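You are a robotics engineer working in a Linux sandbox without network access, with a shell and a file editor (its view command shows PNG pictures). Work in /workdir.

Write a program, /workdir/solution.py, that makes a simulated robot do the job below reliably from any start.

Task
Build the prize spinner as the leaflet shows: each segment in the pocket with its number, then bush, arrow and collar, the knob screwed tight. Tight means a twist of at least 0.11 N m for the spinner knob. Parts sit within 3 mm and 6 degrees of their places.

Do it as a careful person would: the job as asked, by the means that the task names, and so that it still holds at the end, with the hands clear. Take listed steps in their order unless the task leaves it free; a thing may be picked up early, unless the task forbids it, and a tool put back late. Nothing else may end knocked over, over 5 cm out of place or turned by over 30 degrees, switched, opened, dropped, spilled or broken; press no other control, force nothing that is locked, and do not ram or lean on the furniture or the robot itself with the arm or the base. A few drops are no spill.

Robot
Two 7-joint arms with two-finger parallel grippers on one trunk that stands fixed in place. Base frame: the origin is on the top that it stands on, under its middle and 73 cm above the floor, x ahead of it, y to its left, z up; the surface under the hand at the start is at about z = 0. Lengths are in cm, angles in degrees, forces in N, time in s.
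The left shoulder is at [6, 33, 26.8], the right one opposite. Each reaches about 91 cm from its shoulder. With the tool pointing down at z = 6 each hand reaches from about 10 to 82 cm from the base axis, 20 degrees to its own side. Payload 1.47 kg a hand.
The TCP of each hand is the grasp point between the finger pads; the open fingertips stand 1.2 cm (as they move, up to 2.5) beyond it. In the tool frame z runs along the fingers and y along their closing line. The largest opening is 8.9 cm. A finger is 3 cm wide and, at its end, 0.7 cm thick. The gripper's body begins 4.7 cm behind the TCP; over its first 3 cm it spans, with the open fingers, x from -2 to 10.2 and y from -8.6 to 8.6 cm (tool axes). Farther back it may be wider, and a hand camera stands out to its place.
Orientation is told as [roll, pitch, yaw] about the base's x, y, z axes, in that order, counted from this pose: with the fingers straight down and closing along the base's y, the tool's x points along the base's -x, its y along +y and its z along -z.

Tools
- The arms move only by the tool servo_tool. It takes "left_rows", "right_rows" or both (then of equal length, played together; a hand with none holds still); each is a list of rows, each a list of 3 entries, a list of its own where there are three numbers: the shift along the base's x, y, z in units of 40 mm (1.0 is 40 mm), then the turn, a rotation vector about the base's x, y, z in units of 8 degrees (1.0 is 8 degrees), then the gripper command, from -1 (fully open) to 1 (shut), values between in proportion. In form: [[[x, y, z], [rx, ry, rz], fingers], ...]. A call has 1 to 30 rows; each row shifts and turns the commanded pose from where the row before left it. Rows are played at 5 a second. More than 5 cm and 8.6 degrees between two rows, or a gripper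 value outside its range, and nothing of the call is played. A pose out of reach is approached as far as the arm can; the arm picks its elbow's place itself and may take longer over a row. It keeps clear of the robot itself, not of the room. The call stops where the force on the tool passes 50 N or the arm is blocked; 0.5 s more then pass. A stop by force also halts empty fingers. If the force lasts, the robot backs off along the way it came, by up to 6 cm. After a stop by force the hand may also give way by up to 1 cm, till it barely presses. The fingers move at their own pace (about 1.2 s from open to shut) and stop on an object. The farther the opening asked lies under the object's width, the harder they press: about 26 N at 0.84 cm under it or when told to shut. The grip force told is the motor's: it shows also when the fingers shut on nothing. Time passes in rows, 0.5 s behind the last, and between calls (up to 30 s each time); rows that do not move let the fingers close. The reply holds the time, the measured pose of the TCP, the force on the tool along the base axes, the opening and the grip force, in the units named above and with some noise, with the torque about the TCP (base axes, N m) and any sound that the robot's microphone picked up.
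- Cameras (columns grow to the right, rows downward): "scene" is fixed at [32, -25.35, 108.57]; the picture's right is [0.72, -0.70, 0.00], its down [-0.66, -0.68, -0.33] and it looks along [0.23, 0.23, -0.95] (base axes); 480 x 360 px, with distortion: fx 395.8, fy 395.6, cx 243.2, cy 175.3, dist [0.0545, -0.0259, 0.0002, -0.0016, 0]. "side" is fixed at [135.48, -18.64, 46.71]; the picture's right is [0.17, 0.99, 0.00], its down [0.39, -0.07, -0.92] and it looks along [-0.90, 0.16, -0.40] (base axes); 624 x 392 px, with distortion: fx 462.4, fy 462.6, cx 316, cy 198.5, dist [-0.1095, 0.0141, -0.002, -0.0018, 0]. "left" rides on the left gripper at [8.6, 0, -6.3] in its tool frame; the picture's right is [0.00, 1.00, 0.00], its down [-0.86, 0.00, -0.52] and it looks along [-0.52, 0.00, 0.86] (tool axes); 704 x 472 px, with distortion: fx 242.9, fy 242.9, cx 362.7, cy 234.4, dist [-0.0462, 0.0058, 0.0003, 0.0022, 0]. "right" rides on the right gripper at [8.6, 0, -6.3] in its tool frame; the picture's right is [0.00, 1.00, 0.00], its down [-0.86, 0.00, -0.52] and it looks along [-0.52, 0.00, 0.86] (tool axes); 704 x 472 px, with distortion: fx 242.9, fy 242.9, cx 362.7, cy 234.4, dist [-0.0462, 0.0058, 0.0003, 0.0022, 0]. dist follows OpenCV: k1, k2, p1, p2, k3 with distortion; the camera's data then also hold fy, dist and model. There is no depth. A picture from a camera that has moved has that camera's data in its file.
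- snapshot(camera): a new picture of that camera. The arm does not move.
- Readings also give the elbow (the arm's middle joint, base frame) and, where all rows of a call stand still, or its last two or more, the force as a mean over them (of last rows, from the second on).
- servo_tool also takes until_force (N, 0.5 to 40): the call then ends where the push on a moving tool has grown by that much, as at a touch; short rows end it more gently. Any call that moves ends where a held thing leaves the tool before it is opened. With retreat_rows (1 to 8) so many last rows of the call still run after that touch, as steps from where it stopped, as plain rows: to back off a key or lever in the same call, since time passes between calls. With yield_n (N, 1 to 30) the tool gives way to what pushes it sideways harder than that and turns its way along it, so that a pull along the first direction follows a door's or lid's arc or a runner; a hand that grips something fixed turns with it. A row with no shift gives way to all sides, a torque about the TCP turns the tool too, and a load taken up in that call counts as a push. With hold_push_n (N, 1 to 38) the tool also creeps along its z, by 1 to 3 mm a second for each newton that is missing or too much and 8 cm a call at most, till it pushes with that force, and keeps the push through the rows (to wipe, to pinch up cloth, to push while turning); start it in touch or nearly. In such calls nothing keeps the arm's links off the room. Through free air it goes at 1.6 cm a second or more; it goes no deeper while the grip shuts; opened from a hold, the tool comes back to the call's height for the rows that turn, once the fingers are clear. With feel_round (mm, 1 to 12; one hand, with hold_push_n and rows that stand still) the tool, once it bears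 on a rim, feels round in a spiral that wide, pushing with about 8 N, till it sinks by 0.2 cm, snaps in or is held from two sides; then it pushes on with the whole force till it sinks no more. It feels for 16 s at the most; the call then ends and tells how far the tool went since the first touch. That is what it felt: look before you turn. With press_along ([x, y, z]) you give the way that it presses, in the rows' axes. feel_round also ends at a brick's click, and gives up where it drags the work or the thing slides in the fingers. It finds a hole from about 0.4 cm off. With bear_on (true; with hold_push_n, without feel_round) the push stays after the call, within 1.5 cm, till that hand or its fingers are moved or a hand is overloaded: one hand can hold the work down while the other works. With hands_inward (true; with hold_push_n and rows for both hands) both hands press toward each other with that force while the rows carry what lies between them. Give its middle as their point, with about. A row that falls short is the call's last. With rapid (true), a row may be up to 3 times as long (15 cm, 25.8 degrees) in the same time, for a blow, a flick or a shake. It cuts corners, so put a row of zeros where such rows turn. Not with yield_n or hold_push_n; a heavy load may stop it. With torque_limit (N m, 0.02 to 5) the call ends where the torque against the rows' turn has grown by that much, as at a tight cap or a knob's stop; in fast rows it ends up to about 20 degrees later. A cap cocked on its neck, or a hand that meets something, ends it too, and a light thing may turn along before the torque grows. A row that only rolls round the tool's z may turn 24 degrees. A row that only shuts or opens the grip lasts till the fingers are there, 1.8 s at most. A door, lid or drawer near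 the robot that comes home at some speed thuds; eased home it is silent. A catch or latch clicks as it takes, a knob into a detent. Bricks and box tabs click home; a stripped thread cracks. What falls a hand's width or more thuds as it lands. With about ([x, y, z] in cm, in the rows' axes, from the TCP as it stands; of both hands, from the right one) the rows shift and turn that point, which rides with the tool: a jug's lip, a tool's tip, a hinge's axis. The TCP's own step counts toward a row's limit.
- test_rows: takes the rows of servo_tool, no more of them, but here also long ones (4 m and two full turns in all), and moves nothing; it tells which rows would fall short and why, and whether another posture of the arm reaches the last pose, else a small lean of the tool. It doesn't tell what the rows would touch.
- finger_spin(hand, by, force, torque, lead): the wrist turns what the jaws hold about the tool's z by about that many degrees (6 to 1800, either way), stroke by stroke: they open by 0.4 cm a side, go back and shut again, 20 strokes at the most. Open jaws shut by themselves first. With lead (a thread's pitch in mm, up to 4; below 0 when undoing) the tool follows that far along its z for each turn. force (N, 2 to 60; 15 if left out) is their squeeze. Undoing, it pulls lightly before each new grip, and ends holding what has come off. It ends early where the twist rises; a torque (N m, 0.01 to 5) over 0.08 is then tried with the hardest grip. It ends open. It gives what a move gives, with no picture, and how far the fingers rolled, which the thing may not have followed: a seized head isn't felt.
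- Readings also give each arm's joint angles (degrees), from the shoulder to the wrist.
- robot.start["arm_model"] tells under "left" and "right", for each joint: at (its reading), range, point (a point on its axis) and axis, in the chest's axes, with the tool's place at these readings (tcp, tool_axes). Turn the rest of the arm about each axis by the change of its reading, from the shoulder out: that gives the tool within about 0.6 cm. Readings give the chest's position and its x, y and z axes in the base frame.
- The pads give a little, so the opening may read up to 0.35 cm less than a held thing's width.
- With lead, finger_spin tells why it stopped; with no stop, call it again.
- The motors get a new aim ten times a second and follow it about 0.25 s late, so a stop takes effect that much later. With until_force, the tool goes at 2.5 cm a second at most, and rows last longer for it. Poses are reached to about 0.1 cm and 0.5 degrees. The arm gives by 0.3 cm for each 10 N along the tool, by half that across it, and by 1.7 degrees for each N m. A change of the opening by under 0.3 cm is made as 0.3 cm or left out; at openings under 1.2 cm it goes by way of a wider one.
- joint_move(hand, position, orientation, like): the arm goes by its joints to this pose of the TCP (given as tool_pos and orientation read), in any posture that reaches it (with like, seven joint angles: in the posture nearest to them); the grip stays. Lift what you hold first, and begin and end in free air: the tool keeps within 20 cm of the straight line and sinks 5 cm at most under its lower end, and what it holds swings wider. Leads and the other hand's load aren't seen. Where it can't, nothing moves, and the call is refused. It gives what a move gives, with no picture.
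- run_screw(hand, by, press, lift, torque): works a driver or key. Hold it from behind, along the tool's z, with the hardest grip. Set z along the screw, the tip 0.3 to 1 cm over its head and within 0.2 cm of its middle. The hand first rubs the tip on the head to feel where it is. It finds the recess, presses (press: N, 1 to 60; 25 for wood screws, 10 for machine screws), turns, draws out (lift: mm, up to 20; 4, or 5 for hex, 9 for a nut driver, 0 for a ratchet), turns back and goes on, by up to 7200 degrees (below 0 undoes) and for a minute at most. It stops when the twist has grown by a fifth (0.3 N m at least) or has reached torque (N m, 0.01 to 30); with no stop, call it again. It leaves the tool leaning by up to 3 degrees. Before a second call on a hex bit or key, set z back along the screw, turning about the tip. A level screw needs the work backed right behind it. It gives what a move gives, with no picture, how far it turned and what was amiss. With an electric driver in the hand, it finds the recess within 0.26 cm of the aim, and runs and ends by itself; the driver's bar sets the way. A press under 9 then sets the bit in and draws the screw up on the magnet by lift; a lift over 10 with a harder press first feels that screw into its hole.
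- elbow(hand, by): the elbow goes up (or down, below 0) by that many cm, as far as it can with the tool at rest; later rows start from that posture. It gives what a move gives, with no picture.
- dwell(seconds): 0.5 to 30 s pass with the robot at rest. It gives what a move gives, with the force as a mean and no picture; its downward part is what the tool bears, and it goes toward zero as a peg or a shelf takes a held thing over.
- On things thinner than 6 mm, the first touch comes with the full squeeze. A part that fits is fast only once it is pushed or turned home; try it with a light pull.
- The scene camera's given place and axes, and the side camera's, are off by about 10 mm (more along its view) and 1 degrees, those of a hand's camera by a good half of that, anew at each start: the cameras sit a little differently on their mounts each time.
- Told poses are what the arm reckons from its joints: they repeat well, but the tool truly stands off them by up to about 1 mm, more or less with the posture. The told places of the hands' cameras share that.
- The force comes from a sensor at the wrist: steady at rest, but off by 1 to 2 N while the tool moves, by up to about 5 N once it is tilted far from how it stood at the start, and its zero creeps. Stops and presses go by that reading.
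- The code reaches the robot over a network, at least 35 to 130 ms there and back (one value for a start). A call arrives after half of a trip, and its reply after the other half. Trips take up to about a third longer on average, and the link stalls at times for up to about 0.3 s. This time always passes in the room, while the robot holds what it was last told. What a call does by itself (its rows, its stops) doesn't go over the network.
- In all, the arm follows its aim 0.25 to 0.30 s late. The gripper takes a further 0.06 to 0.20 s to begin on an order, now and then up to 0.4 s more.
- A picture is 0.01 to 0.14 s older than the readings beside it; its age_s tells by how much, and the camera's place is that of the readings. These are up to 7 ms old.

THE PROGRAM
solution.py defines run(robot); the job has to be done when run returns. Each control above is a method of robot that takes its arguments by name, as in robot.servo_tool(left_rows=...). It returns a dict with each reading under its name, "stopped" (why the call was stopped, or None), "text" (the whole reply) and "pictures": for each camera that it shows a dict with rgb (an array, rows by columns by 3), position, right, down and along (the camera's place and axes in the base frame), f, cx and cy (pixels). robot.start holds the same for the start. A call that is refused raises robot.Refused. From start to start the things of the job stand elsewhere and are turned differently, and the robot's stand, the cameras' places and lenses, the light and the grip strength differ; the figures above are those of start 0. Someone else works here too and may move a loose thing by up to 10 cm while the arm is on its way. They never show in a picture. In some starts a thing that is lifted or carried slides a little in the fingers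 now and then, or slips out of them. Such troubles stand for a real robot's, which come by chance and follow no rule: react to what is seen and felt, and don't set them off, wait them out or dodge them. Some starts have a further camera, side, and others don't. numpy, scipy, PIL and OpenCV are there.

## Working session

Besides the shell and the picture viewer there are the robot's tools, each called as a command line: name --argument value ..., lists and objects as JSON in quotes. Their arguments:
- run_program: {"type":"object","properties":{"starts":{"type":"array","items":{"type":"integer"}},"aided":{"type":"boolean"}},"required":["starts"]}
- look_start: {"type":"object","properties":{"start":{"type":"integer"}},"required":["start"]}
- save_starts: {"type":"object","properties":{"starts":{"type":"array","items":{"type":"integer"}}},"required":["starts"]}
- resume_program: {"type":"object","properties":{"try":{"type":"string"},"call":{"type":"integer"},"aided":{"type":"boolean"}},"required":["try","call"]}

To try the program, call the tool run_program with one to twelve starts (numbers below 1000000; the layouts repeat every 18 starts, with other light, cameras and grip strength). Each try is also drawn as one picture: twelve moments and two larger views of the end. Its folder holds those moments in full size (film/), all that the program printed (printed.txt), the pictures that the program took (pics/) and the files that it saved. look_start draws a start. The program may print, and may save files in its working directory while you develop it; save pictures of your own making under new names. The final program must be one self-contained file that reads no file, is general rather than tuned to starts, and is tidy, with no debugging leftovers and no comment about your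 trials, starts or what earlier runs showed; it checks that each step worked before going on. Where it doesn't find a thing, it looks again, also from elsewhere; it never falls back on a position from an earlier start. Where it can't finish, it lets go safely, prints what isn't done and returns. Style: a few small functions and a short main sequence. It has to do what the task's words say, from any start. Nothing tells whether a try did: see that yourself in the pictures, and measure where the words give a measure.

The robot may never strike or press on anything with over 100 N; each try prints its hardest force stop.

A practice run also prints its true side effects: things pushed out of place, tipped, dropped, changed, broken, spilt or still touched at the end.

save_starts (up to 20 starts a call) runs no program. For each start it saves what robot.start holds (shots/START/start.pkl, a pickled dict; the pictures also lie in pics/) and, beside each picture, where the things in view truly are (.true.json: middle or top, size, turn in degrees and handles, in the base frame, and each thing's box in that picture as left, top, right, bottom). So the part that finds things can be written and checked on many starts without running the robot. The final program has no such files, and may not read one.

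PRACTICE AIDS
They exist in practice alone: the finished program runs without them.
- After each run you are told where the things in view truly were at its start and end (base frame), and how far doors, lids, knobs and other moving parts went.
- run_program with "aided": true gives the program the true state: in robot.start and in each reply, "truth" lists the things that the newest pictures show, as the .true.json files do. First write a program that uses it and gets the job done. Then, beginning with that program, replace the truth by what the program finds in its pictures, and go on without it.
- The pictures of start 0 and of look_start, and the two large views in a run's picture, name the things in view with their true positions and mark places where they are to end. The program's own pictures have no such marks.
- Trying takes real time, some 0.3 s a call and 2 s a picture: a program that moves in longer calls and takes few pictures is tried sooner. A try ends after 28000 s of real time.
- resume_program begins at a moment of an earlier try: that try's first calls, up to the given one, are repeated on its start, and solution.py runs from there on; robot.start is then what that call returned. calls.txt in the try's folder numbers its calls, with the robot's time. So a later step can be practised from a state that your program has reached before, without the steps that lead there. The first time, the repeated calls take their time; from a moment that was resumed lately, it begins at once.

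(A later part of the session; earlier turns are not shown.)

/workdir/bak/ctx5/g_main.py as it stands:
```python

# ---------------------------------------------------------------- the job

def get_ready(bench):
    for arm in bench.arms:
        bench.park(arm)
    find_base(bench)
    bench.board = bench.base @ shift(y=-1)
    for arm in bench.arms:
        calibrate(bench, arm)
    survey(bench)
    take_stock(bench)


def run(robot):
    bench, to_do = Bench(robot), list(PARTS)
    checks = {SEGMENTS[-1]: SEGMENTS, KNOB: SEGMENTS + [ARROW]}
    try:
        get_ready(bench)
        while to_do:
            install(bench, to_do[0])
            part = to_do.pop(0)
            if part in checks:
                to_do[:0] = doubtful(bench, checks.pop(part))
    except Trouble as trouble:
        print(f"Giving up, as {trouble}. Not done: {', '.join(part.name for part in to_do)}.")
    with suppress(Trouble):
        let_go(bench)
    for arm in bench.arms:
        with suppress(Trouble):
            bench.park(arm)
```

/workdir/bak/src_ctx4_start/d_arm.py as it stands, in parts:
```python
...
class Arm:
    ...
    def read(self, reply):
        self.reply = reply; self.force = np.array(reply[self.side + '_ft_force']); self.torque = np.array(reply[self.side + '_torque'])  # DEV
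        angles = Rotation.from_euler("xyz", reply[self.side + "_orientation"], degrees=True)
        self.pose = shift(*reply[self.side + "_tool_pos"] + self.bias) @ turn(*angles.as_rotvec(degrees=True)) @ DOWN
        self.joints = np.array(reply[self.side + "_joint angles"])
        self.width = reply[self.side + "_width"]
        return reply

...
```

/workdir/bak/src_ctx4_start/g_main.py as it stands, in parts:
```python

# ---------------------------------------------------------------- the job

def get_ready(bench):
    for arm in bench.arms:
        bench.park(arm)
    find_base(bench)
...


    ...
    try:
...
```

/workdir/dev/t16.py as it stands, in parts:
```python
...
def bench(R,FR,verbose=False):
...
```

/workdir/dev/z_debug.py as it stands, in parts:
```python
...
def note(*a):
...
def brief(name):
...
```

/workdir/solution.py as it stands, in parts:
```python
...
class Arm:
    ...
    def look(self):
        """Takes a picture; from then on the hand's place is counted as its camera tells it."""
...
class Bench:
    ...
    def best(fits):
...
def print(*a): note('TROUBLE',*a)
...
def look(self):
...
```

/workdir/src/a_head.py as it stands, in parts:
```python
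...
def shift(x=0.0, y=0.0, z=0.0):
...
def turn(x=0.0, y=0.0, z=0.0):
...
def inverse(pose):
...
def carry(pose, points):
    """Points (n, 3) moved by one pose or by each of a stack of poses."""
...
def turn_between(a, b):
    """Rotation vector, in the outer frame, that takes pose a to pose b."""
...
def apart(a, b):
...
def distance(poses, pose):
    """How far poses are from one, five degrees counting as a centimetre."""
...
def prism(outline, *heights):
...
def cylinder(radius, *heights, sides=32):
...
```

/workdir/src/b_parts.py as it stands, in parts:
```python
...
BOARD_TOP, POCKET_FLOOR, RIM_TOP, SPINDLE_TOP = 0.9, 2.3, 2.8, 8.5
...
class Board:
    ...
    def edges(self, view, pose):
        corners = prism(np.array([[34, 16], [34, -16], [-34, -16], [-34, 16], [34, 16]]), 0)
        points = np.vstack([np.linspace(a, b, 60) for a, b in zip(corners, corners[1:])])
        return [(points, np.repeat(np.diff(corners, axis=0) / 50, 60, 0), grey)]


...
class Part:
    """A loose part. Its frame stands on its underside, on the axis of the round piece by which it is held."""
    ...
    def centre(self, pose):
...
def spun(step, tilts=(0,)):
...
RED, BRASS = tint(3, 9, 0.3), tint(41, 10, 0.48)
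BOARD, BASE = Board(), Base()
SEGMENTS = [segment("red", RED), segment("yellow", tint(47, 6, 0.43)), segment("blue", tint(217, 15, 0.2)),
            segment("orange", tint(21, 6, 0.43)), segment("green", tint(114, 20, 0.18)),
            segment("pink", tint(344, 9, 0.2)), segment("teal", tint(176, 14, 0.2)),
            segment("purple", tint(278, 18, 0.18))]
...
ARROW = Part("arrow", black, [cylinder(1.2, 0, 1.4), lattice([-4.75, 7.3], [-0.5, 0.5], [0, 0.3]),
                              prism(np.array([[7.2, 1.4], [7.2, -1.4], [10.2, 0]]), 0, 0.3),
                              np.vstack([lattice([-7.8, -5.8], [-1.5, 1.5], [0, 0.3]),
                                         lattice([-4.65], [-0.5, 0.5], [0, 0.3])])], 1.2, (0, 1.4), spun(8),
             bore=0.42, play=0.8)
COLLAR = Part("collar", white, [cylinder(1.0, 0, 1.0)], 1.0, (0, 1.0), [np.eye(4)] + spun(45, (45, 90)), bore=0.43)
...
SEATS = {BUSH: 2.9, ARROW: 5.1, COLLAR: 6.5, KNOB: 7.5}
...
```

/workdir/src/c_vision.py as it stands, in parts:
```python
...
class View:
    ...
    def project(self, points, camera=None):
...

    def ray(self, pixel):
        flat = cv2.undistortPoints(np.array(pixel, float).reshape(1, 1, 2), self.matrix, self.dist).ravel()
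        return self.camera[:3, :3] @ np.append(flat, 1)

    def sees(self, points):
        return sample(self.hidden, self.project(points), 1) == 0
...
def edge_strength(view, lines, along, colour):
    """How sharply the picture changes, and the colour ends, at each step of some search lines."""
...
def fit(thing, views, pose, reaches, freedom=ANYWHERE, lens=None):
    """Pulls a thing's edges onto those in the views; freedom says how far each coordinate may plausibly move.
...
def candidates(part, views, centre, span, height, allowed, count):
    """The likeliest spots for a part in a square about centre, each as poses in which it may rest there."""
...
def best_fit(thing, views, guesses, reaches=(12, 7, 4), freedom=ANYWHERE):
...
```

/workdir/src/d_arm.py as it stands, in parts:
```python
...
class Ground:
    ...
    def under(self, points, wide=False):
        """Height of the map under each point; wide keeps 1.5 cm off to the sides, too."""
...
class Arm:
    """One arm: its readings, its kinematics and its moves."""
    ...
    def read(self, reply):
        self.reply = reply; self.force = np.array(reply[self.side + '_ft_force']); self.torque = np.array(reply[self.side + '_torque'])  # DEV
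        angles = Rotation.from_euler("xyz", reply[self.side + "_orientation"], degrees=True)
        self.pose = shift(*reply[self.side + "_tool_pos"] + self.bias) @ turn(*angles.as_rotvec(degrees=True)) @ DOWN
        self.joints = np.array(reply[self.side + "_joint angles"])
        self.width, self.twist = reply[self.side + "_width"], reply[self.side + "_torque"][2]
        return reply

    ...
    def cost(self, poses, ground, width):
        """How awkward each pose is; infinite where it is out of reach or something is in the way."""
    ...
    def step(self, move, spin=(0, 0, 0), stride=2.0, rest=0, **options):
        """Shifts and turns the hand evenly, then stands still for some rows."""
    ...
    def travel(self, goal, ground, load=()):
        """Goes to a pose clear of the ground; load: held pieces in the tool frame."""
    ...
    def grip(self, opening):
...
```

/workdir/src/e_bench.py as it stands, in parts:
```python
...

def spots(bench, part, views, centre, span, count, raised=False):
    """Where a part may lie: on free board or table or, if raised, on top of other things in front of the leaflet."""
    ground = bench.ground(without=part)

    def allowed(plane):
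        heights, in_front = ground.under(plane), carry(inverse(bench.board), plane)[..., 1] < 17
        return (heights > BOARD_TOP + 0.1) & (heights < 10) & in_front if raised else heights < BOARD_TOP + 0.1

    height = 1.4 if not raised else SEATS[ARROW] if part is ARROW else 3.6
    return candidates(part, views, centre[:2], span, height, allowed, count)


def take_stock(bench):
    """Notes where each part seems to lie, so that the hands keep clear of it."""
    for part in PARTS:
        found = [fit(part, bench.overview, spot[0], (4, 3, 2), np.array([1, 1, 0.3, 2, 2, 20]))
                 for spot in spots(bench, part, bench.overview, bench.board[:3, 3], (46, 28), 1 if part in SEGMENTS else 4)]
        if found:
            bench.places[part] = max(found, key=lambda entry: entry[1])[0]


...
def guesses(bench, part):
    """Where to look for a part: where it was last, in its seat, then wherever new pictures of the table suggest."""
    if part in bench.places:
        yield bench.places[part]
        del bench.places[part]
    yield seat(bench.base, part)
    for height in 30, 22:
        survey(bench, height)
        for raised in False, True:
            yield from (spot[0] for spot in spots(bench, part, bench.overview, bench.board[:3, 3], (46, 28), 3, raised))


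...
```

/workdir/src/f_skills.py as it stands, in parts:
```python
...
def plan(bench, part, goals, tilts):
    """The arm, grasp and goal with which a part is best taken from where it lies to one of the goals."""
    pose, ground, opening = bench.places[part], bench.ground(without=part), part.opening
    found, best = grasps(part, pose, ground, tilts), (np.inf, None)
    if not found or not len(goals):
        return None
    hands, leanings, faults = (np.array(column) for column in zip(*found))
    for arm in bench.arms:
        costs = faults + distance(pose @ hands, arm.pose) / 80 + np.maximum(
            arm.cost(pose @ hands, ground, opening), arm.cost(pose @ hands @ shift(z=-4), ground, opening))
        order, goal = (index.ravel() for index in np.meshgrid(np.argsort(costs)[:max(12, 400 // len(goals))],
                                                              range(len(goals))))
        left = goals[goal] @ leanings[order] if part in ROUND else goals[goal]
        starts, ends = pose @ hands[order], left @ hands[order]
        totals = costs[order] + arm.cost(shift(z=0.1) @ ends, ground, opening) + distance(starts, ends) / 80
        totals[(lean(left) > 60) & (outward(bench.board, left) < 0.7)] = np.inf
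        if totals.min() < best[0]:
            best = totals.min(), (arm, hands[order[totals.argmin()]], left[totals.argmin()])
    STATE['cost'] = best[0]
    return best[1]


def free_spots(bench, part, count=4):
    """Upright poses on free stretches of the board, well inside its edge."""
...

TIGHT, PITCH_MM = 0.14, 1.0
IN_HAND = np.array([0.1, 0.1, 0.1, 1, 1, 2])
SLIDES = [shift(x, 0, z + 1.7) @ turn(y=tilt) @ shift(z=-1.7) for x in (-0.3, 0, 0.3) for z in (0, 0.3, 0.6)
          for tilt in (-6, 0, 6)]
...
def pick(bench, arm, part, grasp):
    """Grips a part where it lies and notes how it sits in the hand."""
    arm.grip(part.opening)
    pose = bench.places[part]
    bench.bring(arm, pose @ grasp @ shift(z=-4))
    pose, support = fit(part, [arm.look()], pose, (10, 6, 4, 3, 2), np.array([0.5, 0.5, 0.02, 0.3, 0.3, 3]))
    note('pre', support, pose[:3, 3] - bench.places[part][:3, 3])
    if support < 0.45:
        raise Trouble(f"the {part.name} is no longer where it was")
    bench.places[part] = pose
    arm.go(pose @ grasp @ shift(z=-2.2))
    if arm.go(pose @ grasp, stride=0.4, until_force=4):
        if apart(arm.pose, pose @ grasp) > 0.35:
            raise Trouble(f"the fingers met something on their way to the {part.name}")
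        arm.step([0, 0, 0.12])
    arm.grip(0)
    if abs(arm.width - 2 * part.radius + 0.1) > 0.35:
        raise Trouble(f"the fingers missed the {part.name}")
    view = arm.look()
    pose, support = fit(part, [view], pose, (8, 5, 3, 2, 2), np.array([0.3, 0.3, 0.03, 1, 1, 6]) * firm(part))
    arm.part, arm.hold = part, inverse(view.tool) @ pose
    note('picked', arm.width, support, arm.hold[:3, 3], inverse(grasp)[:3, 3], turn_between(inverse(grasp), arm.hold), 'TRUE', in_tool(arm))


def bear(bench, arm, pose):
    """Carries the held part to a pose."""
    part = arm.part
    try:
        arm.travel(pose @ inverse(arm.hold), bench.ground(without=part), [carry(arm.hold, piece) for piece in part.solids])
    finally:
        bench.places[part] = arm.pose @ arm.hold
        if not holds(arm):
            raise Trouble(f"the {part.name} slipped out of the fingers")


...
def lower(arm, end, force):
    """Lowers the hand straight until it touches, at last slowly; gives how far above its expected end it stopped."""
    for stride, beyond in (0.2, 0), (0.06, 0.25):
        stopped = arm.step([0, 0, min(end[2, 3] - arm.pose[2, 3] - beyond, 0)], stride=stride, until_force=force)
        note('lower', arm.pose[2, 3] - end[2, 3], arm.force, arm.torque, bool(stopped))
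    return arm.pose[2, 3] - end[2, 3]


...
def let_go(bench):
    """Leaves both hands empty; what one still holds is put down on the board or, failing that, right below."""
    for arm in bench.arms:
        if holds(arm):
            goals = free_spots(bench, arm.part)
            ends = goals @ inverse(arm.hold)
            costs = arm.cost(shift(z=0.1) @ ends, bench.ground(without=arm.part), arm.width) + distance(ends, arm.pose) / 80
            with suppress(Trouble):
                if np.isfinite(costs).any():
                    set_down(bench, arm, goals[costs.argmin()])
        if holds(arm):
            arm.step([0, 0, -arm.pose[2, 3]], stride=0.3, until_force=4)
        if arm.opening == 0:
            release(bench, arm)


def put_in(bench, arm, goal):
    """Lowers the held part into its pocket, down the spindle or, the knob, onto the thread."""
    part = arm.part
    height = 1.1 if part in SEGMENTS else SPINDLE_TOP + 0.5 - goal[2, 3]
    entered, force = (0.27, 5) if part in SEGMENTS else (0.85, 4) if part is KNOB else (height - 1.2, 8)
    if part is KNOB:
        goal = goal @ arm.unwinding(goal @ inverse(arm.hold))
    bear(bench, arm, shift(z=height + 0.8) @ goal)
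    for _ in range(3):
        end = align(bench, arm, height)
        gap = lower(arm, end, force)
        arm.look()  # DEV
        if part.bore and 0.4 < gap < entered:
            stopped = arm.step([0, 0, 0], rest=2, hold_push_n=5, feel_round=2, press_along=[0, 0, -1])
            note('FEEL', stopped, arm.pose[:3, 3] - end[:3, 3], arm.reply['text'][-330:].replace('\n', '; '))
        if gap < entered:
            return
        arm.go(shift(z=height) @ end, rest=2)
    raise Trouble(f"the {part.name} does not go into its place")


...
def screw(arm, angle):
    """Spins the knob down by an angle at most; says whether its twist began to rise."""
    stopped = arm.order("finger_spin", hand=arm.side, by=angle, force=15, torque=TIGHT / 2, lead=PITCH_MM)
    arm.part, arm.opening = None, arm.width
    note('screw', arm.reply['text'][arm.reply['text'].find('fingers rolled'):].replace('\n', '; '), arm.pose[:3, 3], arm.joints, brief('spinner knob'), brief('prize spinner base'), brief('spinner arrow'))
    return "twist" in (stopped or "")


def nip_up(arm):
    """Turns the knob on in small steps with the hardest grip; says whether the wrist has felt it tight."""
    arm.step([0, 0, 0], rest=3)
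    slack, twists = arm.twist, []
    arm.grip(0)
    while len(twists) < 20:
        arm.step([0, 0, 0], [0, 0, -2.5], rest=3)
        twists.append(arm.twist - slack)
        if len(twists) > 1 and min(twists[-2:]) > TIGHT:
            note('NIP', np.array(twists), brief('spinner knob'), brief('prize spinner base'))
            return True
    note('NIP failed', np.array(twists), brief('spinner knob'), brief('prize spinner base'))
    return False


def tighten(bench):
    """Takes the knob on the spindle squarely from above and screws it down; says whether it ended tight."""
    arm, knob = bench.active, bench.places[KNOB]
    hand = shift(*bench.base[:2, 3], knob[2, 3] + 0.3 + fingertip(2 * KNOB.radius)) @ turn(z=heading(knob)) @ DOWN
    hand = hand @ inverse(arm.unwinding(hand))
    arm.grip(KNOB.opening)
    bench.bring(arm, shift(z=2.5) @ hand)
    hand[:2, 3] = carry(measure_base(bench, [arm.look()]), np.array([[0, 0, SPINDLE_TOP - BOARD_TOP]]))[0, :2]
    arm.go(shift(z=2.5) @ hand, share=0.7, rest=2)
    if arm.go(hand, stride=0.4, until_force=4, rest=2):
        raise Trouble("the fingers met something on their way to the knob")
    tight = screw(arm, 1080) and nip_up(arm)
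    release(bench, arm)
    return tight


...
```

View /workdir/v/a.png

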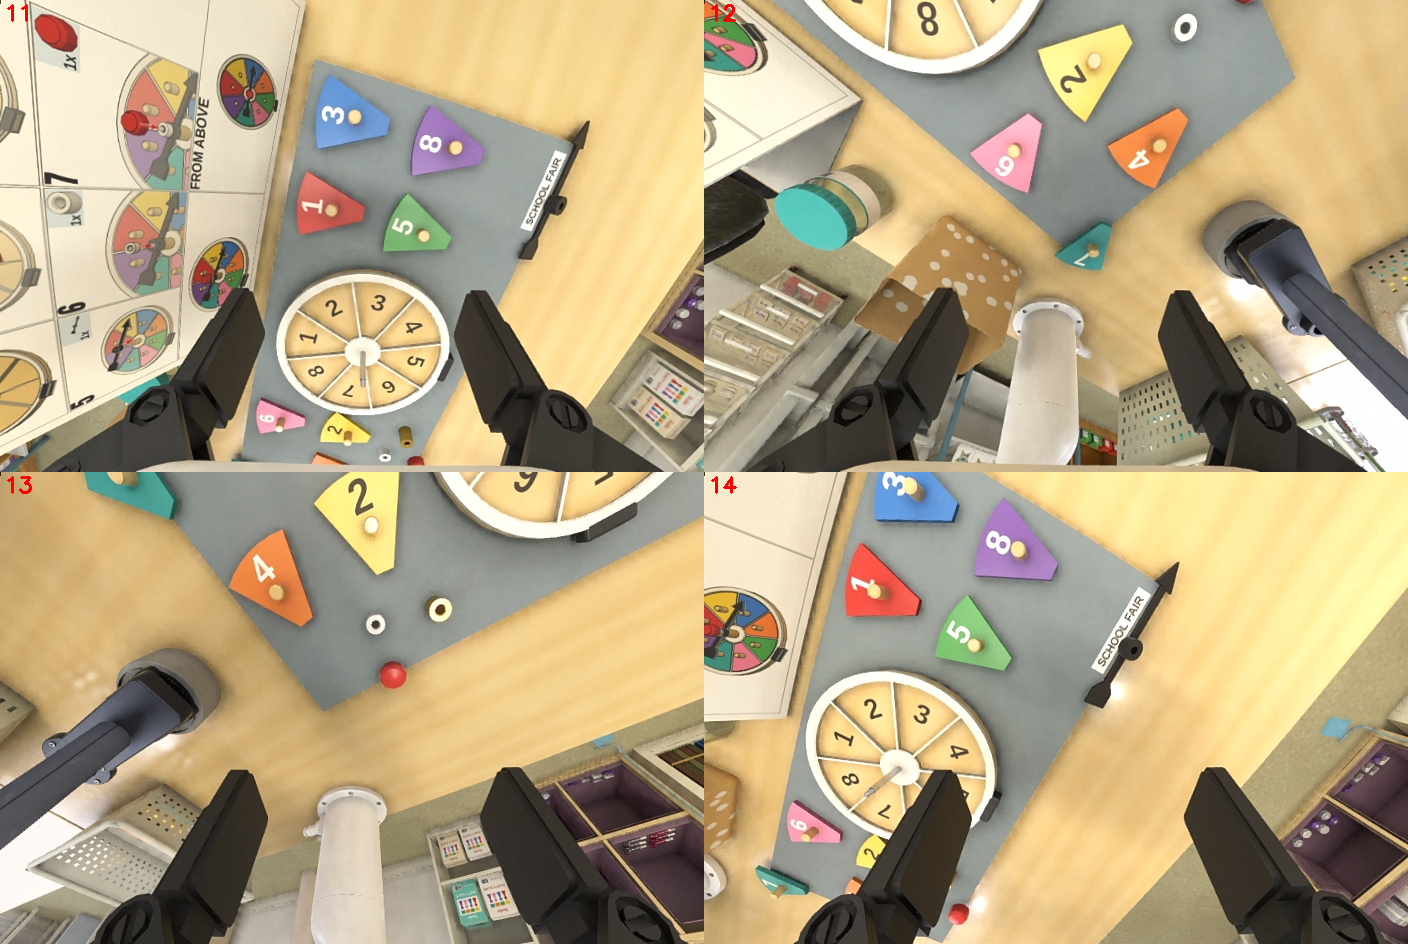

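```bash
cd /workdir && python3 - <<'P'
p='src/e_bench.py'; s=open(p).read()
old=s[s.index("def spots("):s.index("def take_stock")]
new='''def spots(bench, part, views, centre, span, count, raised=False):
    """Where a part may lie: on free board or table or, if raised, on top of other things in front of the leaflet."""
    ground = bench.ground(without=part)

    def allowed(plane):
        heights, local = ground.under(plane), carry(inverse(bench.board), plane)
        if raised:
            return (heights > BOARD_TOP + 0.1) & (heights < 10) & (local[..., 1] < 17)
        return (heights < BOARD_TOP + 0.1) & ~(BOARD.on_label(local) & (part is COLLAR))

    height = 1.4 if not raised else SEATS[ARROW] if part is ARROW else 3.6
    return candidates(part, views, centre[:2], span, height, allowed, count)


'''
s=s.replace(old,new); open(p,'w').write(s)
p='src/b_parts.py'; s=open(p).read()
old='''        return [(points, np.repeat(np.diff(corners, axis=0) / 50, 60, 0), grey)]
'''
new=old+'''
    def on_label(self, points):
        """Whether points lie over the white label in the board's corner, whose round letters look like the collar."""
        return (np.abs(points[..., :2] - [27.5, -14.4]) < [7, 2]).all(-1)
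'''
s=s.replace(old,new); open(p,'w').write(s)

p='src/f_skills.py'; s=open(p).read()
old='''        if apart(arm.pose, pose @ grasp) > 0.35:
            raise'''
new='''        if apart(arm.pose, pose @ grasp) > 0.35:
            arm.missed.append(pose @ grasp)
            raise'''
assert old in s; s=s.replace(old,new)
old=s[s.index("def nip_up"):s.index("def tighten")]
new='''def nip_up(arm):
    """Turns the knob on in small steps with the hardest grip; says whether the wrist has felt it tight."""
    slack = arm.twist()
    arm.grip(0)
    for _ in range(20):
        arm.step([0, 0, 0], [0, 0, -2.5], rest=2)
        twist = arm.twist() - slack
        note('NIP', twist, slack, brief('spinner knob'), brief('prize spinner base'))
        if twist > TIGHT:
            return True
    return False


'''
s=s.replace(old,new); open(p,'w').write(s)
p='src/d_arm.py'; s=open(p).read()
s=s.replace('''        self.width, self.twist = reply[self.side + "_width"], reply[self.side + "_torque"][2]
''','''        self.width = reply[self.side + "_width"]
''')
s=s.rstrip('\n')+'''

    def twist(self):
        """The torque on the resting hand about the vertical, as the mean of several readings."""
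        readings = [self.robot.dwell(seconds=0.5)[self.side + "_torque"][2] for _ in range(5)]
        note('twists', readings)
        return np.mean(readings)

'''
open(p,'w').write(s)
P
(OMP_NUM_THREADS=1 python3 dev/t29.py 024 025 021 > /tmp/o1 2>&1 & OMP_NUM_THREADS=1 python3 dev/t29.py 027 019 >/tmp/o2 2>&1; wait); cat /tmp/o1 /tmp/o2 | sed 's/ m[-0-9.]* r[0-9.]*//g'; grep -A2 -B3 "screw" runs/027_start97/log.txt | cut -c1-200; grep -n finger_spin runs/027_start97/calls.txt
```

```text
start56 *(27,-5) s0.61 | (50,16) s0.17 | (47,17) s0.17 | (70,-13) s0.16
start59 *(21,-8) s0.55 | (48,17) s0.18 | (70,-14) s0.18 | (46,16) s0.17
start60 *(29,-12) s0.85 | (49,17) s0.17 | (46,17) s0.19 | (34,6) s0.22
start61 *(26,-8) s0.83 | (45,-7) s0.17 | (48,17) s0.17 | (70,-13) s0.12
start75 *(14,-12) s0.59 | (46,16) s0.19 | (69,-13) s0.17 | (51,-8) s0.25
start80 *(25,-10) s0.70 | (48,17) s0.15 | (91,31) s0.12 | (44,16) s0.17
start83 *(20,-13) s0.25 | (68,-13) s0.25 | (70,-16) s0.22 | (48,17) s0.15
start84 *(26,-6) s0.89 | (71,-14) s0.21 | (49,17) s0.17 | (46,16) s0.19
start89 *(29,-13) s0.73 | (48,17) s0.14 | (45,-8) s0.23 | (46,16) s0.18
start90 *(25,-13) s0.86 | (69,-13) s0.19 | (49,17) s0.13 | (34,6) s0.30
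start92 *(27,-5) s0.86 | (48,17) s0.21 | (46,17) s0.17 | (70,-13) s0.17
start94 *(17,-13) s0.78 | (50,16) s0.21 | (48,17) s0.17 | (44,-7) s0.19
start37 *(17,10) s0.67 | (45,-7) s0.24 | (48,17) s0.15 | (46,17) s0.21
start49 *(15,-12) s0.79 | (44,-7) s0.20 | (48,17) s0.19 | (70,-13) s0.14
start100 *(15,-7) s0.84 | (48,17) s0.17 | (44,-7) s0.21 | (71,-13) s0.15
start102 (70,-14) s0.16 | *(26,-6) s0.73 | (50,17) s0.19 | (35,6) s0.21
start104 *(29,-6) s0.58 | (48,17) s0.15 | (51,17) s0.19 | (81,18) s0.28
start105 *(26,-14) s0.26 | (48,17) s0.20 | (71,-13) s0.15 | (44,-7) s0.20
start96 *(29,-12) s0.80 | (48,17) s0.17 | (69,-13) s0.16 | (45,16) s0.17
start97 *(26,-8) s0.75 | (70,-13) s0.19 | (80,18) s0.20 | (50,16) s0.22
[630s #484 p137]    miss [ 0.04 -0.03] [ 0.05  0.07 -0.  ]
[632s #485 p137] lower 0.68 [0.4 0.2 0.4] [0.01 0.01 0.  ] True
[634s #486 p137] lower 0.68 [ 0.6 -0.1  0.5] [0.02 0.03 0.  ] True
[654s #488 p138] screw fingers rolled: 360.0; strokes: 3 [48.06  4.21 10.85] [  8.1  17.6  27.9 118.  -12.2  46.5 -90.8] ([48.0, 4.3, 9.0], -44.0, 0) ([48.0, 3.8, 4.7], 0.0, 0) ([49.2, 4.3, 5.8], 0.0,
[665s #497 p141] recognise knob 0.8 [48.    4.18  7.96] 1.9
[665s #497 p141]    base 0.89 [48.02  4.18  0.94] [-0.07  0.05  0.08]
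[665s #497 p141] seated knob [-0.03 -0.01  0.42] [  1.16  -1.97 117.71]
[671s #501 p142]    base 0.85 [48.01  4.18  0.95] [-0.09  0.12  0.1 ]
[741s #504 p142] screw fingers rolled: 1080.0; strokes: 7 [47.97  4.24 10.5 ] [  6.7  17.9  29.2 118.7 -12.9  45.4 -90.9] ([48.0, 4.3, 8.7], -45.0, 0) ([48.0, 3.8, 4.7], 0.0, 0) ([49.2, 4.3, 5.8], 0.0
[752s #513 p145] recognise knob 0.79 [47.96  4.2   7.65] 0.88
[752s #513 p145]    base 0.9 [47.99  4.21  0.93] [-0.06  0.06  0.09]
[752s #513 p145] seated knob [-0.04 -0.02  0.11] [  1.14  -0.09 117.16]
[758s #517 p146]    base 0.88 [48.    4.18  0.95] [-0.11  0.14  0.1 ]
[813s #520 p146] STOP finger_spin the twist at the wrist rose to the torque asked for
[813s #520 p146] screw fingers rolled: 681.0; strokes: 6; stopped: the twist at the wrist rose to the torque asked for [48.05  4.19 10.27] [ 16.8  16.9  18.4 118.7  -7.1  44.7 -23.5] ([48.0, 4.3, 8.5]
[828s #530 p146] NIP [0.08 0.14 0.13 0.17 0.09 0.14 0.19 0.46] ([48.0, 4.3, 8.5], -44.0, 0) ([48.0, 3.8, 4.7], 0.0, 0)
[839s #540 p149] recognise knob 0.8 [47.96  4.21  7.42] 1.22
488:488 653.9 s finger_spin
504:504 741.3 s finger_spin
520:520 813.4 s finger_spin
```

```bash
cd /workdir && cat > dev/x5.py <<'P'

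def run(robot):
    global TIGHT
    TIGHT=0.3
    arm=Arm(robot,'right') if robot.start['right_tool_pos'][2]<20 else Arm(robot,'left'); arm.opening=arm.width
    nip_up(arm)
    note(arm.robot.dwell(seconds=2)['text'])
P
dev/build.sh dev/x5.py
```

```text
(no output)
```

resume_program --try "027_start97" --call 520 --aided true

```text
start 97: the program ran to its end; ended at 955 s after 127 calls; force stops 0; side effects: wk knob is still touched; picture: runs/028_start97/film.png
truly, at the start (base frame, cm): red spinner segment middle [66.5, 13.5, 2.0], turned 6.0 degrees; yellow spinner segment middle [29.5, 2.0, 2.0], turned -8.0 degrees; blue spinner segment middle [77.0, 13.5, 2.0], turned 4.0 degrees; orange spinner segment middle [19.0, 2.0, 2.0], turned 7.0 degrees; green spinner segment middle [66.5, 2.0, 2.0], turned -5.0 degrees; pink spinner segment middle [29.5, 13.5, 2.0], turned 8.0 degrees; teal spinner segment middle [15.5, 15.4, 2.0], turned 56.0 degrees; purple spinner segment middle [81.2, 2.5, 2.0], turned 155.0 degrees; spinner bush middle [24.8, -15.2, 1.0], turned -172.0 degrees; spinner arrow middle [70.7, -7.2, 1.6], turned 0.0 degrees; spinner collar middle [25.8, -7.7, 1.4], turned 0.0 degrees; spinner knob middle [16.5, -9.1, 1.8], turned -152.0 degrees; favour jar lid middle [40.0, 31.5, 8.1], turned 180.0 degrees; favour jar middle [40.0, 31.5, 4.3], turned -180.0 degrees; leaflet middle [66.0, 31.1, 13.3], turned 0.0 degrees; kraft party bag middle [24.0, 31.5, 5.9]
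truly, at the end (base frame, cm): red spinner segment middle [51.8, 9.9, 3.5], turned -35.0 degrees; yellow spinner segment middle [54.6, 5.6, 3.5], turned -80.0 degrees; blue spinner segment middle [53.5, 0.4, 3.5], turned -125.0 degrees; orange spinner segment middle [49.2, -2.3, 3.5], turned -170.0 degrees; green spinner segment middle [44.1, -1.2, 3.5], turned 145.0 degrees; pink spinner segment middle [41.3, 3.1, 3.5], turned 100.0 degrees; teal spinner segment middle [42.4, 8.2, 3.5], turned 55.0 degrees; purple spinner segment middle [46.8, 11.0, 3.5], turned 10.0 degrees; spinner bush middle [48.0, 4.3, 4.1], turned 87.0 degrees; spinner arrow middle [49.0, 3.6, 5.9], turned -35.0 degrees; spinner collar middle [48.0, 4.3, 7.1], turned -47.0 degrees; spinner knob middle [48.0, 4.3, 8.6], turned -77.0 degrees; prize spinner base middle [47.7, 3.9, 4.7], turned -35.0 degrees; spinner kit board middle [48.0, 3.3, 0.5], turned 0.0 degrees; favour jar lid middle [40.0, 31.5, 8.1], turned 180.0 degrees; favour jar middle [40.0, 31.5, 4.3], turned -180.0 degrees
```

```bash
cd /workdir && cat runs/028_start97/log.txt | cut -c1-130 | paste - - | sed 's/\[[0-9]*s #[0-9]* p0\]//g' | head -14; tail -12 runs/028_start97/log.txt | cut -c1-300 | head -8
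```

```text
 twists [-0.03, -0.02, -0.02, -0.02, -0.02]	 twists [0.09, 0.07, 0.04, -0.02, -0.02]
 NIP 0.05 -0.02 ([48.0, 4.3, 8.5], -30.0, 0) ([48.0, 3.8, 4.7], 0.0, 0)	 twists [0.11, 0.12, 0.11, 0.09, 0.09]
 NIP 0.13 -0.02 ([48.0, 4.3, 8.5], -33.0, 0) ([48.0, 3.8, 4.7], 0.0, 0)	 twists [0.06, 0.01, 0.01, 0.0, 0.01]
 NIP 0.04 -0.02 ([48.0, 4.3, 8.5], -35.0, 0) ([48.0, 3.8, 4.7], 0.0, 0)	 twists [0.15, 0.16, 0.03, 0.03, 0.03]
 NIP 0.1 -0.02 ([48.0, 4.3, 8.5], -37.0, 0) ([48.0, 3.8, 4.7], 0.0, 0)	 twists [0.15, 0.15, 0.16, 0.16, 0.15]
 NIP 0.18 -0.02 ([48.0, 4.3, 8.5], -40.0, 0) ([48.0, 3.8, 4.7], 0.0, 0)	 twists [0.03, 0.03, 0.03, 0.03, 0.03]
 NIP 0.05 -0.02 ([48.0, 4.3, 8.5], -42.0, 0) ([48.0, 3.8, 4.7], 0.0, 0)	 twists [0.04, 0.04, 0.03, 0.04, 0.04]
 NIP 0.06 -0.02 ([48.0, 4.3, 8.5], -45.0, 0) ([47.9, 3.8, 4.7], -3.0, 0)	 twists [-0.05, -0.04, -0.04, -0.04, -0.04]
 NIP -0.02 -0.02 ([48.0, 4.3, 8.5], -47.0, 0) ([47.9, 3.8, 4.7], -5.0, 0)	 twists [-0.02, -0.01, -0.02, -0.01, -0.02]
 NIP 0.01 -0.02 ([48.0, 4.3, 8.6], -50.0, 0) ([47.9, 3.8, 4.7], -8.0, 0)	 twists [-0.02, -0.02, -0.02, -0.03, -0.02]
 NIP 0.0 -0.02 ([47.9, 4.3, 8.6], -52.0, 0) ([47.9, 3.8, 4.7], -10.0, 0)	 twists [-0.02, -0.02, -0.02, -0.02, -0.02]
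 NIP 0.0 -0.02 ([47.9, 4.3, 8.5], -55.0, 0) ([47.8, 3.9, 4.7], -13.0, 0)	 twists [0.0, 0.0, -0.01, -0.01, -0.01]
 NIP 0.02 -0.02 ([48.0, 4.3, 8.5], -57.0, 0) ([47.8, 3.9, 4.7], -15.0, 0)	 twists [-0.05, -0.05, -0.05, -0.04, -0.05]
 NIP -0.03 -0.02 ([48.0, 4.3, 8.5], -60.0, 0) ([47.8, 3.8, 4.7], -18.0, 0)	 twists [-0.03, -0.03, -0.02, -0.02, -0.02]
right_tool_pos: [28.02, -33.02, 39.97]
right_orientation: [0.3, 0.2, -130.3]
right_ft_force: [-0.2, 1.2, 0.7]
right_mean force: [-0.33, 1.08, 0.69]
right_torque: [-0.19, -0.06, -0.02]
right_width: 8.85
right_gripper_force: 0.2
right_joint angles: [0.8, -47.2, -0.4, 126.4, -0.4, 100.5, -49.3]
```

```bash
cd /workdir && python3 - <<'P'
p='src/f_skills.py'; s=open(p).read()
old=s[s.index("def nip_up"):s.index("def tighten")]
new='''def nip_up(arm):
    """Turns the knob on in small steps, leaning on it so that the base stays; says whether the wrist has felt it tight."""
    arm.step([0, 0, 0], rest=3)
    slack = arm.twist
    arm.grip(0)
    arm.step([0, 0, -0.25], rest=2)
    for _ in range(14):
        arm.step([0, 0, 0], [0, 0, -2], rest=2)
        note('NIP', arm.twist - slack, slack, arm.force, brief('spinner knob'), brief('prize spinner base'))
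        if arm.twist - slack > TIGHT:
            return True
    return False


'''
s=s.replace(old,new); open(p,'w').write(s)
p='src/d_arm.py'; s=open(p).read()
s=s.replace('''        self.width = reply[self.side + "_width"]
''','''        self.width, self.twist = reply[self.side + "_width"], reply[self.side + "_torque"][2]
''')
s=s[:s.index("    def twist(self)")].rstrip('\n')+'\n\n'
open(p,'w').write(s)
P
sed -i '/dwell/d' dev/x5.py; dev/build.sh dev/x5.py
```

```text
(no output)
```

resume_program --try "027_start97" --call 520 --aided true

```text
start 97: the program ran to its end; ended at 830 s after 13 calls; force stops 0; side effects: wk knob is still touched; picture: runs/029_start97/film.png
truly, at the start (base frame, cm): red spinner segment middle [66.5, 13.5, 2.0], turned 6.0 degrees; yellow spinner segment middle [29.5, 2.0, 2.0], turned -8.0 degrees; blue spinner segment middle [77.0, 13.5, 2.0], turned 4.0 degrees; orange spinner segment middle [19.0, 2.0, 2.0], turned 7.0 degrees; green spinner segment middle [66.5, 2.0, 2.0], turned -5.0 degrees; pink spinner segment middle [29.5, 13.5, 2.0], turned 8.0 degrees; teal spinner segment middle [15.5, 15.4, 2.0], turned 56.0 degrees; purple spinner segment middle [81.2, 2.5, 2.0], turned 155.0 degrees; spinner bush middle [24.8, -15.2, 1.0], turned -172.0 degrees; spinner arrow middle [70.7, -7.2, 1.6], turned 0.0 degrees; spinner collar middle [25.8, -7.7, 1.4], turned 0.0 degrees; spinner knob middle [16.5, -9.1, 1.8], turned -152.0 degrees; favour jar lid middle [40.0, 31.5, 8.1], turned 180.0 degrees; favour jar middle [40.0, 31.5, 4.3], turned -180.0 degrees; leaflet middle [66.0, 31.1, 13.3], turned 0.0 degrees; kraft party bag middle [24.0, 31.5, 5.9]
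truly, at the end (base frame, cm): red spinner segment middle [48.0, 11.0, 3.4], turned -1.0 degrees; yellow spinner segment middle [52.7, 9.1, 3.4], turned -45.0 degrees; blue spinner segment middle [54.8, 4.2, 3.4], turned -90.0 degrees; orange spinner segment middle [52.8, -0.5, 3.4], turned -135.0 degrees; green spinner segment middle [48.0, -2.4, 3.4], turned 180.0 degrees; pink spinner segment middle [43.2, -0.5, 3.4], turned 135.0 degrees; teal spinner segment middle [41.2, 4.3, 3.4], turned 90.0 degrees; purple spinner segment middle [43.2, 9.1, 3.4], turned 45.0 degrees; spinner bush middle [48.0, 4.3, 4.0], turned 121.0 degrees; spinner arrow middle [49.2, 4.3, 5.8], turned 0.0 degrees; spinner collar middle [48.0, 4.3, 7.0], turned -12.0 degrees; spinner knob middle [48.0, 4.3, 8.5], turned -44.0 degrees; prize spinner base middle [48.0, 3.8, 4.7], turned 0.0 degrees; spinner kit board middle [48.0, 3.3, 0.5], turned 0.0 degrees; favour jar lid middle [40.0, 31.5, 8.1], turned 180.0 degrees; favour jar middle [40.0, 31.5, 4.3], turned -180.0 degrees
```

```bash
cd /workdir && grep NIP runs/029_start97/log.txt | cut -c1-130
```

```text
[819s #4 p0] NIP 0.11 -0.02 [-2.   1.3  4.9] ([48.0, 4.3, 8.5], -29.0, 0) ([48.0, 3.8, 4.7], 0.0, 0)
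[820s #5 p0] NIP 0.12 -0.02 [-2.2  0.9  4.4] ([48.0, 4.3, 8.5], -31.0, 0) ([48.0, 3.8, 4.7], 0.0, 0)
[821s #6 p0] NIP 0.12 -0.02 [-2.2  1.1  4.7] ([48.0, 4.3, 8.5], -33.0, 0) ([48.0, 3.8, 4.7], 0.0, 0)
[822s #7 p0] NIP 0.16 -0.02 [-2.2  1.4  4.3] ([48.0, 4.3, 8.5], -35.0, 0) ([48.0, 3.8, 4.7], 0.0, 0)
[824s #8 p0] NIP 0.15 -0.02 [-2.   1.4  4.3] ([48.0, 4.3, 8.5], -37.0, 0) ([48.0, 3.8, 4.7], 0.0, 0)
[825s #9 p0] NIP 0.18 -0.02 [-1.5  1.2  4.1] ([48.0, 4.3, 8.5], -39.0, 0) ([48.0, 3.8, 4.7], 0.0, 0)
[826s #10 p0] NIP 0.16 -0.02 [-2.5  1.6  4.3] ([48.0, 4.3, 8.5], -41.0, 0) ([48.0, 3.8, 4.7], 0.0, 0)
[827s #11 p0] NIP 0.19 -0.02 [-2.2  1.4  4.5] ([48.0, 4.3, 8.5], -43.0, 0) ([48.0, 3.8, 4.7], 0.0, 0)
[828s #12 p0] NIP 0.28 -0.02 [-2.1  0.7  4.1] ([48.0, 4.3, 8.5], -44.0, 0) ([48.0, 3.8, 4.7], 0.0, 0)
[830s #13 p0] NIP 0.4 -0.02 [-1.7  0.1  3.9] ([48.0, 4.3, 8.5], -44.0, 0) ([48.0, 3.8, 4.7], 0.0, 0)
```

```bash
cd /workdir && python3 - <<'P'
p='src/f_skills.py'; s=open(p).read()
s=s.replace("TIGHT, PITCH_MM = 0.14, 1.0","SNUG, TIGHT, PITCH_MM = 0.07, 0.155, 1.0").replace("torque=TIGHT / 2","torque=SNUG")
s=s.replace("    STATE['cost'] = best[0]\n","    STATE['cost'] = best[0]  # DEV\n")
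s=s.replace("        stopped = arm.step([0, 0, min(end","        arm.step([0, 0, min(end").replace("arm.force, arm.torque, bool(stopped))","arm.force, arm.torque, bool(arm.reply['stopped']))")
s=s.replace("            stopped = arm.step([0, 0, 0], rest=2, hold_push_n=5","            arm.step([0, 0, 0], rest=2, hold_push_n=5").replace("note('FEEL', stopped,","note('FEEL', arm.reply['stopped'],")
s=s.replace("        arm.look()  # DEV\n","")
open(p,'w').write(s)
P
cat > dev/final.sh <<'P'
#!/bin/sh
# final.sh : the clean single-file solution
cd /workdir; cat src/[a-g]*.py | grep -v '^ *note(\|# DEV$' > solution.py
python3 - <<'Q'
import ast,re,runpy,builtins,symtable
src=open('/workdir/solution.py').read(); tree=ast.parse(src); g=runpy.run_path('/workdir/solution.py')
def walk(t):
    for s in t.get_symbols():
        if t.get_name()!='top' and s.is_global() and s.is_referenced() and s.get_name() not in g and not hasattr(builtins,s.get_name()): print('UNDEFINED',s.get_name(),t.get_name())
        if t.get_type()=='function' and s.is_local() and not s.is_referenced() and s.get_name() not in('_','self','.0') and not any(s.get_name() in [x.get_name() for x in c.get_symbols()] for c in t.get_children()): print('unused',s.get_name(),t.get_name())
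    for c in t.get_children(): walk(c)
walk(symtable.symtable(src,'s','exec'))
for n in g:
    if not n.startswith('__') and n!='run' and len(re.findall(r'\b'+n+r'\b',src))<2: print('unused global',n)
for n in ast.walk(tree):
    if isinstance(n,ast.FunctionDef) and len(re.findall(r'\b'+n.name+r'\b',src))<2 and n.name!='run': print('unused def',n.name)
print(len(src.split('\n')),'lines;',[i+1 for i,l in enumerate(src.split('\n')) if len(l)>120])
Q
P
chmod +x dev/final.sh; dev/final.sh; awk 'length>120{print FILENAME":"FNR": "$0}' src/*.py | grep -v "note(\|# DEV"
```

```text
unused a between
unused b between
unused outline prism
unused view edges
unused pose edges
unused view edges
unused pose edges
unused step spun
unused thing fit
unused at misses
unused extra misses
unused picture candidates
unused fingers send
unused without ground
unused target views_of
unused offsets views_of
unused aim views_of
unused way views_of
unused ring calibrate
unused away survey
unused twists sight
unused def ray
1327 lines; [57, 253, 387, 537, 673, 843, 856, 875, 1013, 1016, 1064, 1077, 1132, 1227]
src/a_head.py:57:     return np.array([shift(*a[:3, 3] + share * (b - a)[:3, 3]) @ turn(*share * turn_between(a, b)) @ shift(*-a[:3, 3]) @ a
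src/b_parts.py:155: KNOB = Part("knob", RED, [np.vstack([cylinder(1.6, 0.05, 1.28, sides=10), cylinder(1.1, 1.65, sides=10), [[0, 0, 1.8]]])],
src/c_vision.py:121:         upper = edge_strength(view, view.project(carry(pose, prism(points[:, :2], top)))[:, None] + lines, along, colour)
src/d_arm.py:53:             self.wide = cv2.dilate(self.heights, cv2.getStructuringElement(cv2.MORPH_ELLIPSE, (3 * self.CELLS + 1,) * 2))
src/d_arm.py:190:         """The lowest clear way to a pose, with a load also a roundabout one: the poses over its ends and its postures."""
src/e_bench.py:128:                  for spot in spots(bench, part, bench.overview, bench.board[:3, 3], (46, 28), 1 if part in SEGMENTS else 4)]
src/e_bench.py:141:     """Bush and collar look alike from both ends: the top is the higher one or, as they topple off the board, the outer."""
src/e_bench.py:160:     """A fit's support, less where the part would sink in or, a small one, hover, or where white paint may mimic the collar."""
src/f_skills.py:66:     costs = np.linalg.norm(points - bench.places[part][:3, 3], axis=1) + 1.5 * np.abs(points[:, 0] - 45) - 4 * free.sum(1)
src/f_skills.py:69:         if free[index].any() and len(chosen) < count and (np.linalg.norm(points[chosen] - points[index], axis=1) > 7).all():
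src/f_skills.py:119:         arm.travel(pose @ inverse(arm.hold), bench.ground(without=part), [carry(arm.hold, piece) for piece in part.solids])
src/f_skills.py:133:         slid = best_fit(part, [view], [view.tool @ slide @ arm.hold @ turn(z=twist) for slide in SLIDES for twist in twists],
src/f_skills.py:191:             costs = arm.cost(shift(z=0.1) @ ends, bench.ground(without=arm.part), arm.width) + distance(ends, arm.pose) / 80
src/f_skills.py:291:     """Turns the knob on in small steps, leaning on it so that the base stays; says whether the wrist has felt it tight."""
```

```bash
cd /workdir && python3 - <<'P'
def sub(p,*pairs):
    s=open(p).read()
    for a,b in pairs:
        assert a in s,(p,a); s=s.replace(a,b)
    open(p,'w').write(s)
sub('src/a_head.py',('''    return np.array([shift(*a[:3, 3] + share * (b - a)[:3, 3]) @ turn(*share * turn_between(a, b)) @ shift(*-a[:3, 3]) @ a
                     for share in np.linspace(0, 1, count)])
''','''    start, move, spin = a[:3, 3], (b - a)[:3, 3], turn_between(a, b)
    return np.array([shift(*start + share * move) @ turn(*share * spin) @ shift(*-start) @ a
                     for share in np.linspace(0, 1, count)])
'''))
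sub('src/b_parts.py',('''KNOB = Part("knob", RED, [np.vstack([cylinder(1.6, 0.05, 1.28, sides=10), cylinder(1.1, 1.65, sides=10), [[0, 0, 1.8]]])],
            1.52, (0, 1.3), spun(180) + spun(45, (30,)), outline=RED)
''','''KNOB = Part("knob", RED, [np.vstack([cylinder(1.6, 0.05, 1.28, sides=10), cylinder(1.1, 1.65, sides=10),
                                     [[0, 0, 1.8]]])], 1.52, (0, 1.3), spun(180) + spun(45, (30,)), outline=RED)
'''))
sub('src/c_vision.py',('''        upper = edge_strength(view, view.project(carry(pose, prism(points[:, :2], top)))[:, None] + lines, along, colour)
''','''        above = view.project(carry(pose, prism(points[:, :2], top)))
        upper = edge_strength(view, above[:, None] + lines, along, colour)
'''),('''    def ray(self, pixel):
        flat = cv2.undistortPoints(np.array(pixel, float).reshape(1, 1, 2), self.matrix, self.dist).ravel()
        return self.camera[:3, :3] @ np.append(flat, 1)

''',''))
sub('src/d_arm.py',('''            self.wide = cv2.dilate(self.heights, cv2.getStructuringElement(cv2.MORPH_ELLIPSE, (3 * self.CELLS + 1,) * 2))
''','''            disc = cv2.getStructuringElement(cv2.MORPH_ELLIPSE, (3 * self.CELLS + 1,) * 2)
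            self.wide = cv2.dilate(self.heights, disc)
'''),('"""The lowest clear way to a pose, with a load also a roundabout one: the poses over its ends and its postures."""','"""The lowest clear way to a pose, with a load maybe a detour: the poses over its ends and its postures."""'))
sub('src/e_bench.py',('''        found = [fit(part, bench.overview, spot[0], (4, 3, 2), np.array([1, 1, 0.3, 2, 2, 20]))
                 for spot in spots(bench, part, bench.overview, bench.board[:3, 3], (46, 28), 1 if part in SEGMENTS else 4)]
''','''        found = [fit(part, bench.overview, guess, (4, 3, 2), np.array([1, 1, 0.3, 2, 2, 20]))
                 for guess in sightings(bench, part, 1 if part in SEGMENTS else 4)]
'''),('''def take_stock(bench):''','''def sightings(bench, part, count, raised=False):
    """The likeliest poses of a part in the last pictures of the whole table."""
    return [spot[0] for spot in spots(bench, part, bench.overview, bench.board[:3, 3], (46, 28), count, raised)]


def take_stock(bench):'''),('''        for raised in False, True:
            yield from (spot[0] for spot in spots(bench, part, bench.overview, bench.board[:3, 3], (46, 28), 3, raised))
''','''        for raised in False, True:
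            yield from sightings(bench, part, 3, raised)
'''),('"""Bush and collar look alike from both ends: the top is the higher one or, as they topple off the board, the outer."""','"""Bush and collar look alike from both ends: the top is the higher one or, if they have toppled, the outer."""'),
('''"""A fit's support, less where the part would sink in or, a small one, hover, or where white paint may mimic the collar."""''','''"""A fit's support, less where the part would sink in or hover, or where white paint may mimic the collar."""'''))
sub('src/f_skills.py',('''    costs = np.linalg.norm(points - bench.places[part][:3, 3], axis=1) + 1.5 * np.abs(points[:, 0] - 45) - 4 * free.sum(1)
    chosen = []
    for index in np.argsort(costs):
        if free[index].any() and len(chosen) < count and (np.linalg.norm(points[chosen] - points[index], axis=1) > 7).all():
            chosen.append(index)
    return poses[chosen][free[chosen]]
''','''    bother, chosen = np.linalg.norm(points - bench.places[part][:3, 3], axis=1) + 1.5 * np.abs(points[:, 0] - 45), []
    for index in np.argsort(bother - 4 * free.sum(1)):
        if free[index].any() and (np.linalg.norm(points[chosen] - points[index], axis=1) > 7).all():
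            chosen.append(index)
    return poses[chosen[:count]][free[chosen[:count]]]
'''),('''    part = arm.part
    try:
        arm.travel(pose @ inverse(arm.hold), bench.ground(without=part), [carry(arm.hold, piece) for piece in part.solids])
''','''    part, load = arm.part, [carry(arm.hold, piece) for piece in arm.part.solids]
    try:
        arm.travel(pose @ inverse(arm.hold), bench.ground(without=part), load)
'''),('''        slid = best_fit(part, [view], [view.tool @ slide @ arm.hold @ turn(z=twist) for slide in SLIDES for twist in twists],
                        (7, 4), freedom)
''','''        others = [view.tool @ slide @ arm.hold @ turn(z=twist) for slide in SLIDES for twist in twists]
        slid = best_fit(part, [view], others, (7, 4), freedom)
'''),('''            goals = free_spots(bench, arm.part)
            ends = goals @ inverse(arm.hold)
            costs = arm.cost(shift(z=0.1) @ ends, bench.ground(without=arm.part), arm.width) + distance(ends, arm.pose) / 80
''','''            goals, ground = free_spots(bench, arm.part), bench.ground(without=arm.part)
            ends = goals @ inverse(arm.hold)
            costs = arm.cost(shift(z=0.1) @ ends, ground, arm.width) + distance(ends, arm.pose) / 80
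'''),('"""Turns the knob on in small steps, leaning on it so that the base stays; says whether the wrist has felt it tight."""','"""Turns the knob on in small steps, pressing lightly so that the base stays; says whether it felt tight."""'))
P
dev/final.sh | grep -v "^unused [a-z]* [a-z_]*$"; OMP_NUM_THREADS=1 python3 dev/harness.py 0 5 13; sed -n 1,12p solution.py; grep -n "def screw" -A8 solution.py; cp solution.py bak/final1.py
```

```text
1330 lines; []
0 red:l0/3 yel:l0/4 blu:l10/5 ora:l0/6 gre:l0/5 pin:l0/5 tea:l20/8 pur:l30/8 bus:r120(w30 l90)/34>r70(w-20 l20)/17>r0/5 arr:r0/5 col:r0/5 kno:l0/8 4s
5 red:l0/3 yel:l0/4 blu:l20/10 ora:r-20/15 gre:l0/5 pin:l0/5 tea:l-10/7 pur:l50(w35 l0)/10>l0/5 bus:r0/5 arr:r0/5 col:r0/5 kno:r20(w1 l0)/8>r0/4 4s
13 red:l0/3 yel:l0/4 blu:l30/9 ora:l0/8 gre:l0/5 pin:l0/5 tea:l-40(w-28 l0)/14>l0/5 pur:l20/7 bus:r-40(w50 l20)/17>r0/5 arr:r0/4 col:r-20(w-20 l0)/9>r0/4 kno:r0/5 5s
"""Builds the prize spinner: eight segments, then bush, arrow, collar and knob.

Lengths are in cm, angles in degrees, poses are 4 x 4 matrices in the base frame.
"""
from contextlib import suppress
from dataclasses import dataclass
from itertools import product

import cv2
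import numpy as np
from scipy.ndimage import gaussian_filter1d
from scipy.spatial.transform import Rotation
1222:def screw(arm, angle):
1223-    """Spins the knob down by an angle at most; says whether its twist began to rise."""
1224-    stopped = arm.order("finger_spin", hand=arm.side, by=angle, force=15, torque=SNUG, lead=PITCH_MM)
1225-    arm.part, arm.opening = None, arm.width
1226-    return "twist" in (stopped or "")
1227-
1228-
1229-def nip_up(arm):
1230-    """Turns the knob on in small steps, pressing lightly so that the base stays; says whether it felt tight."""
```

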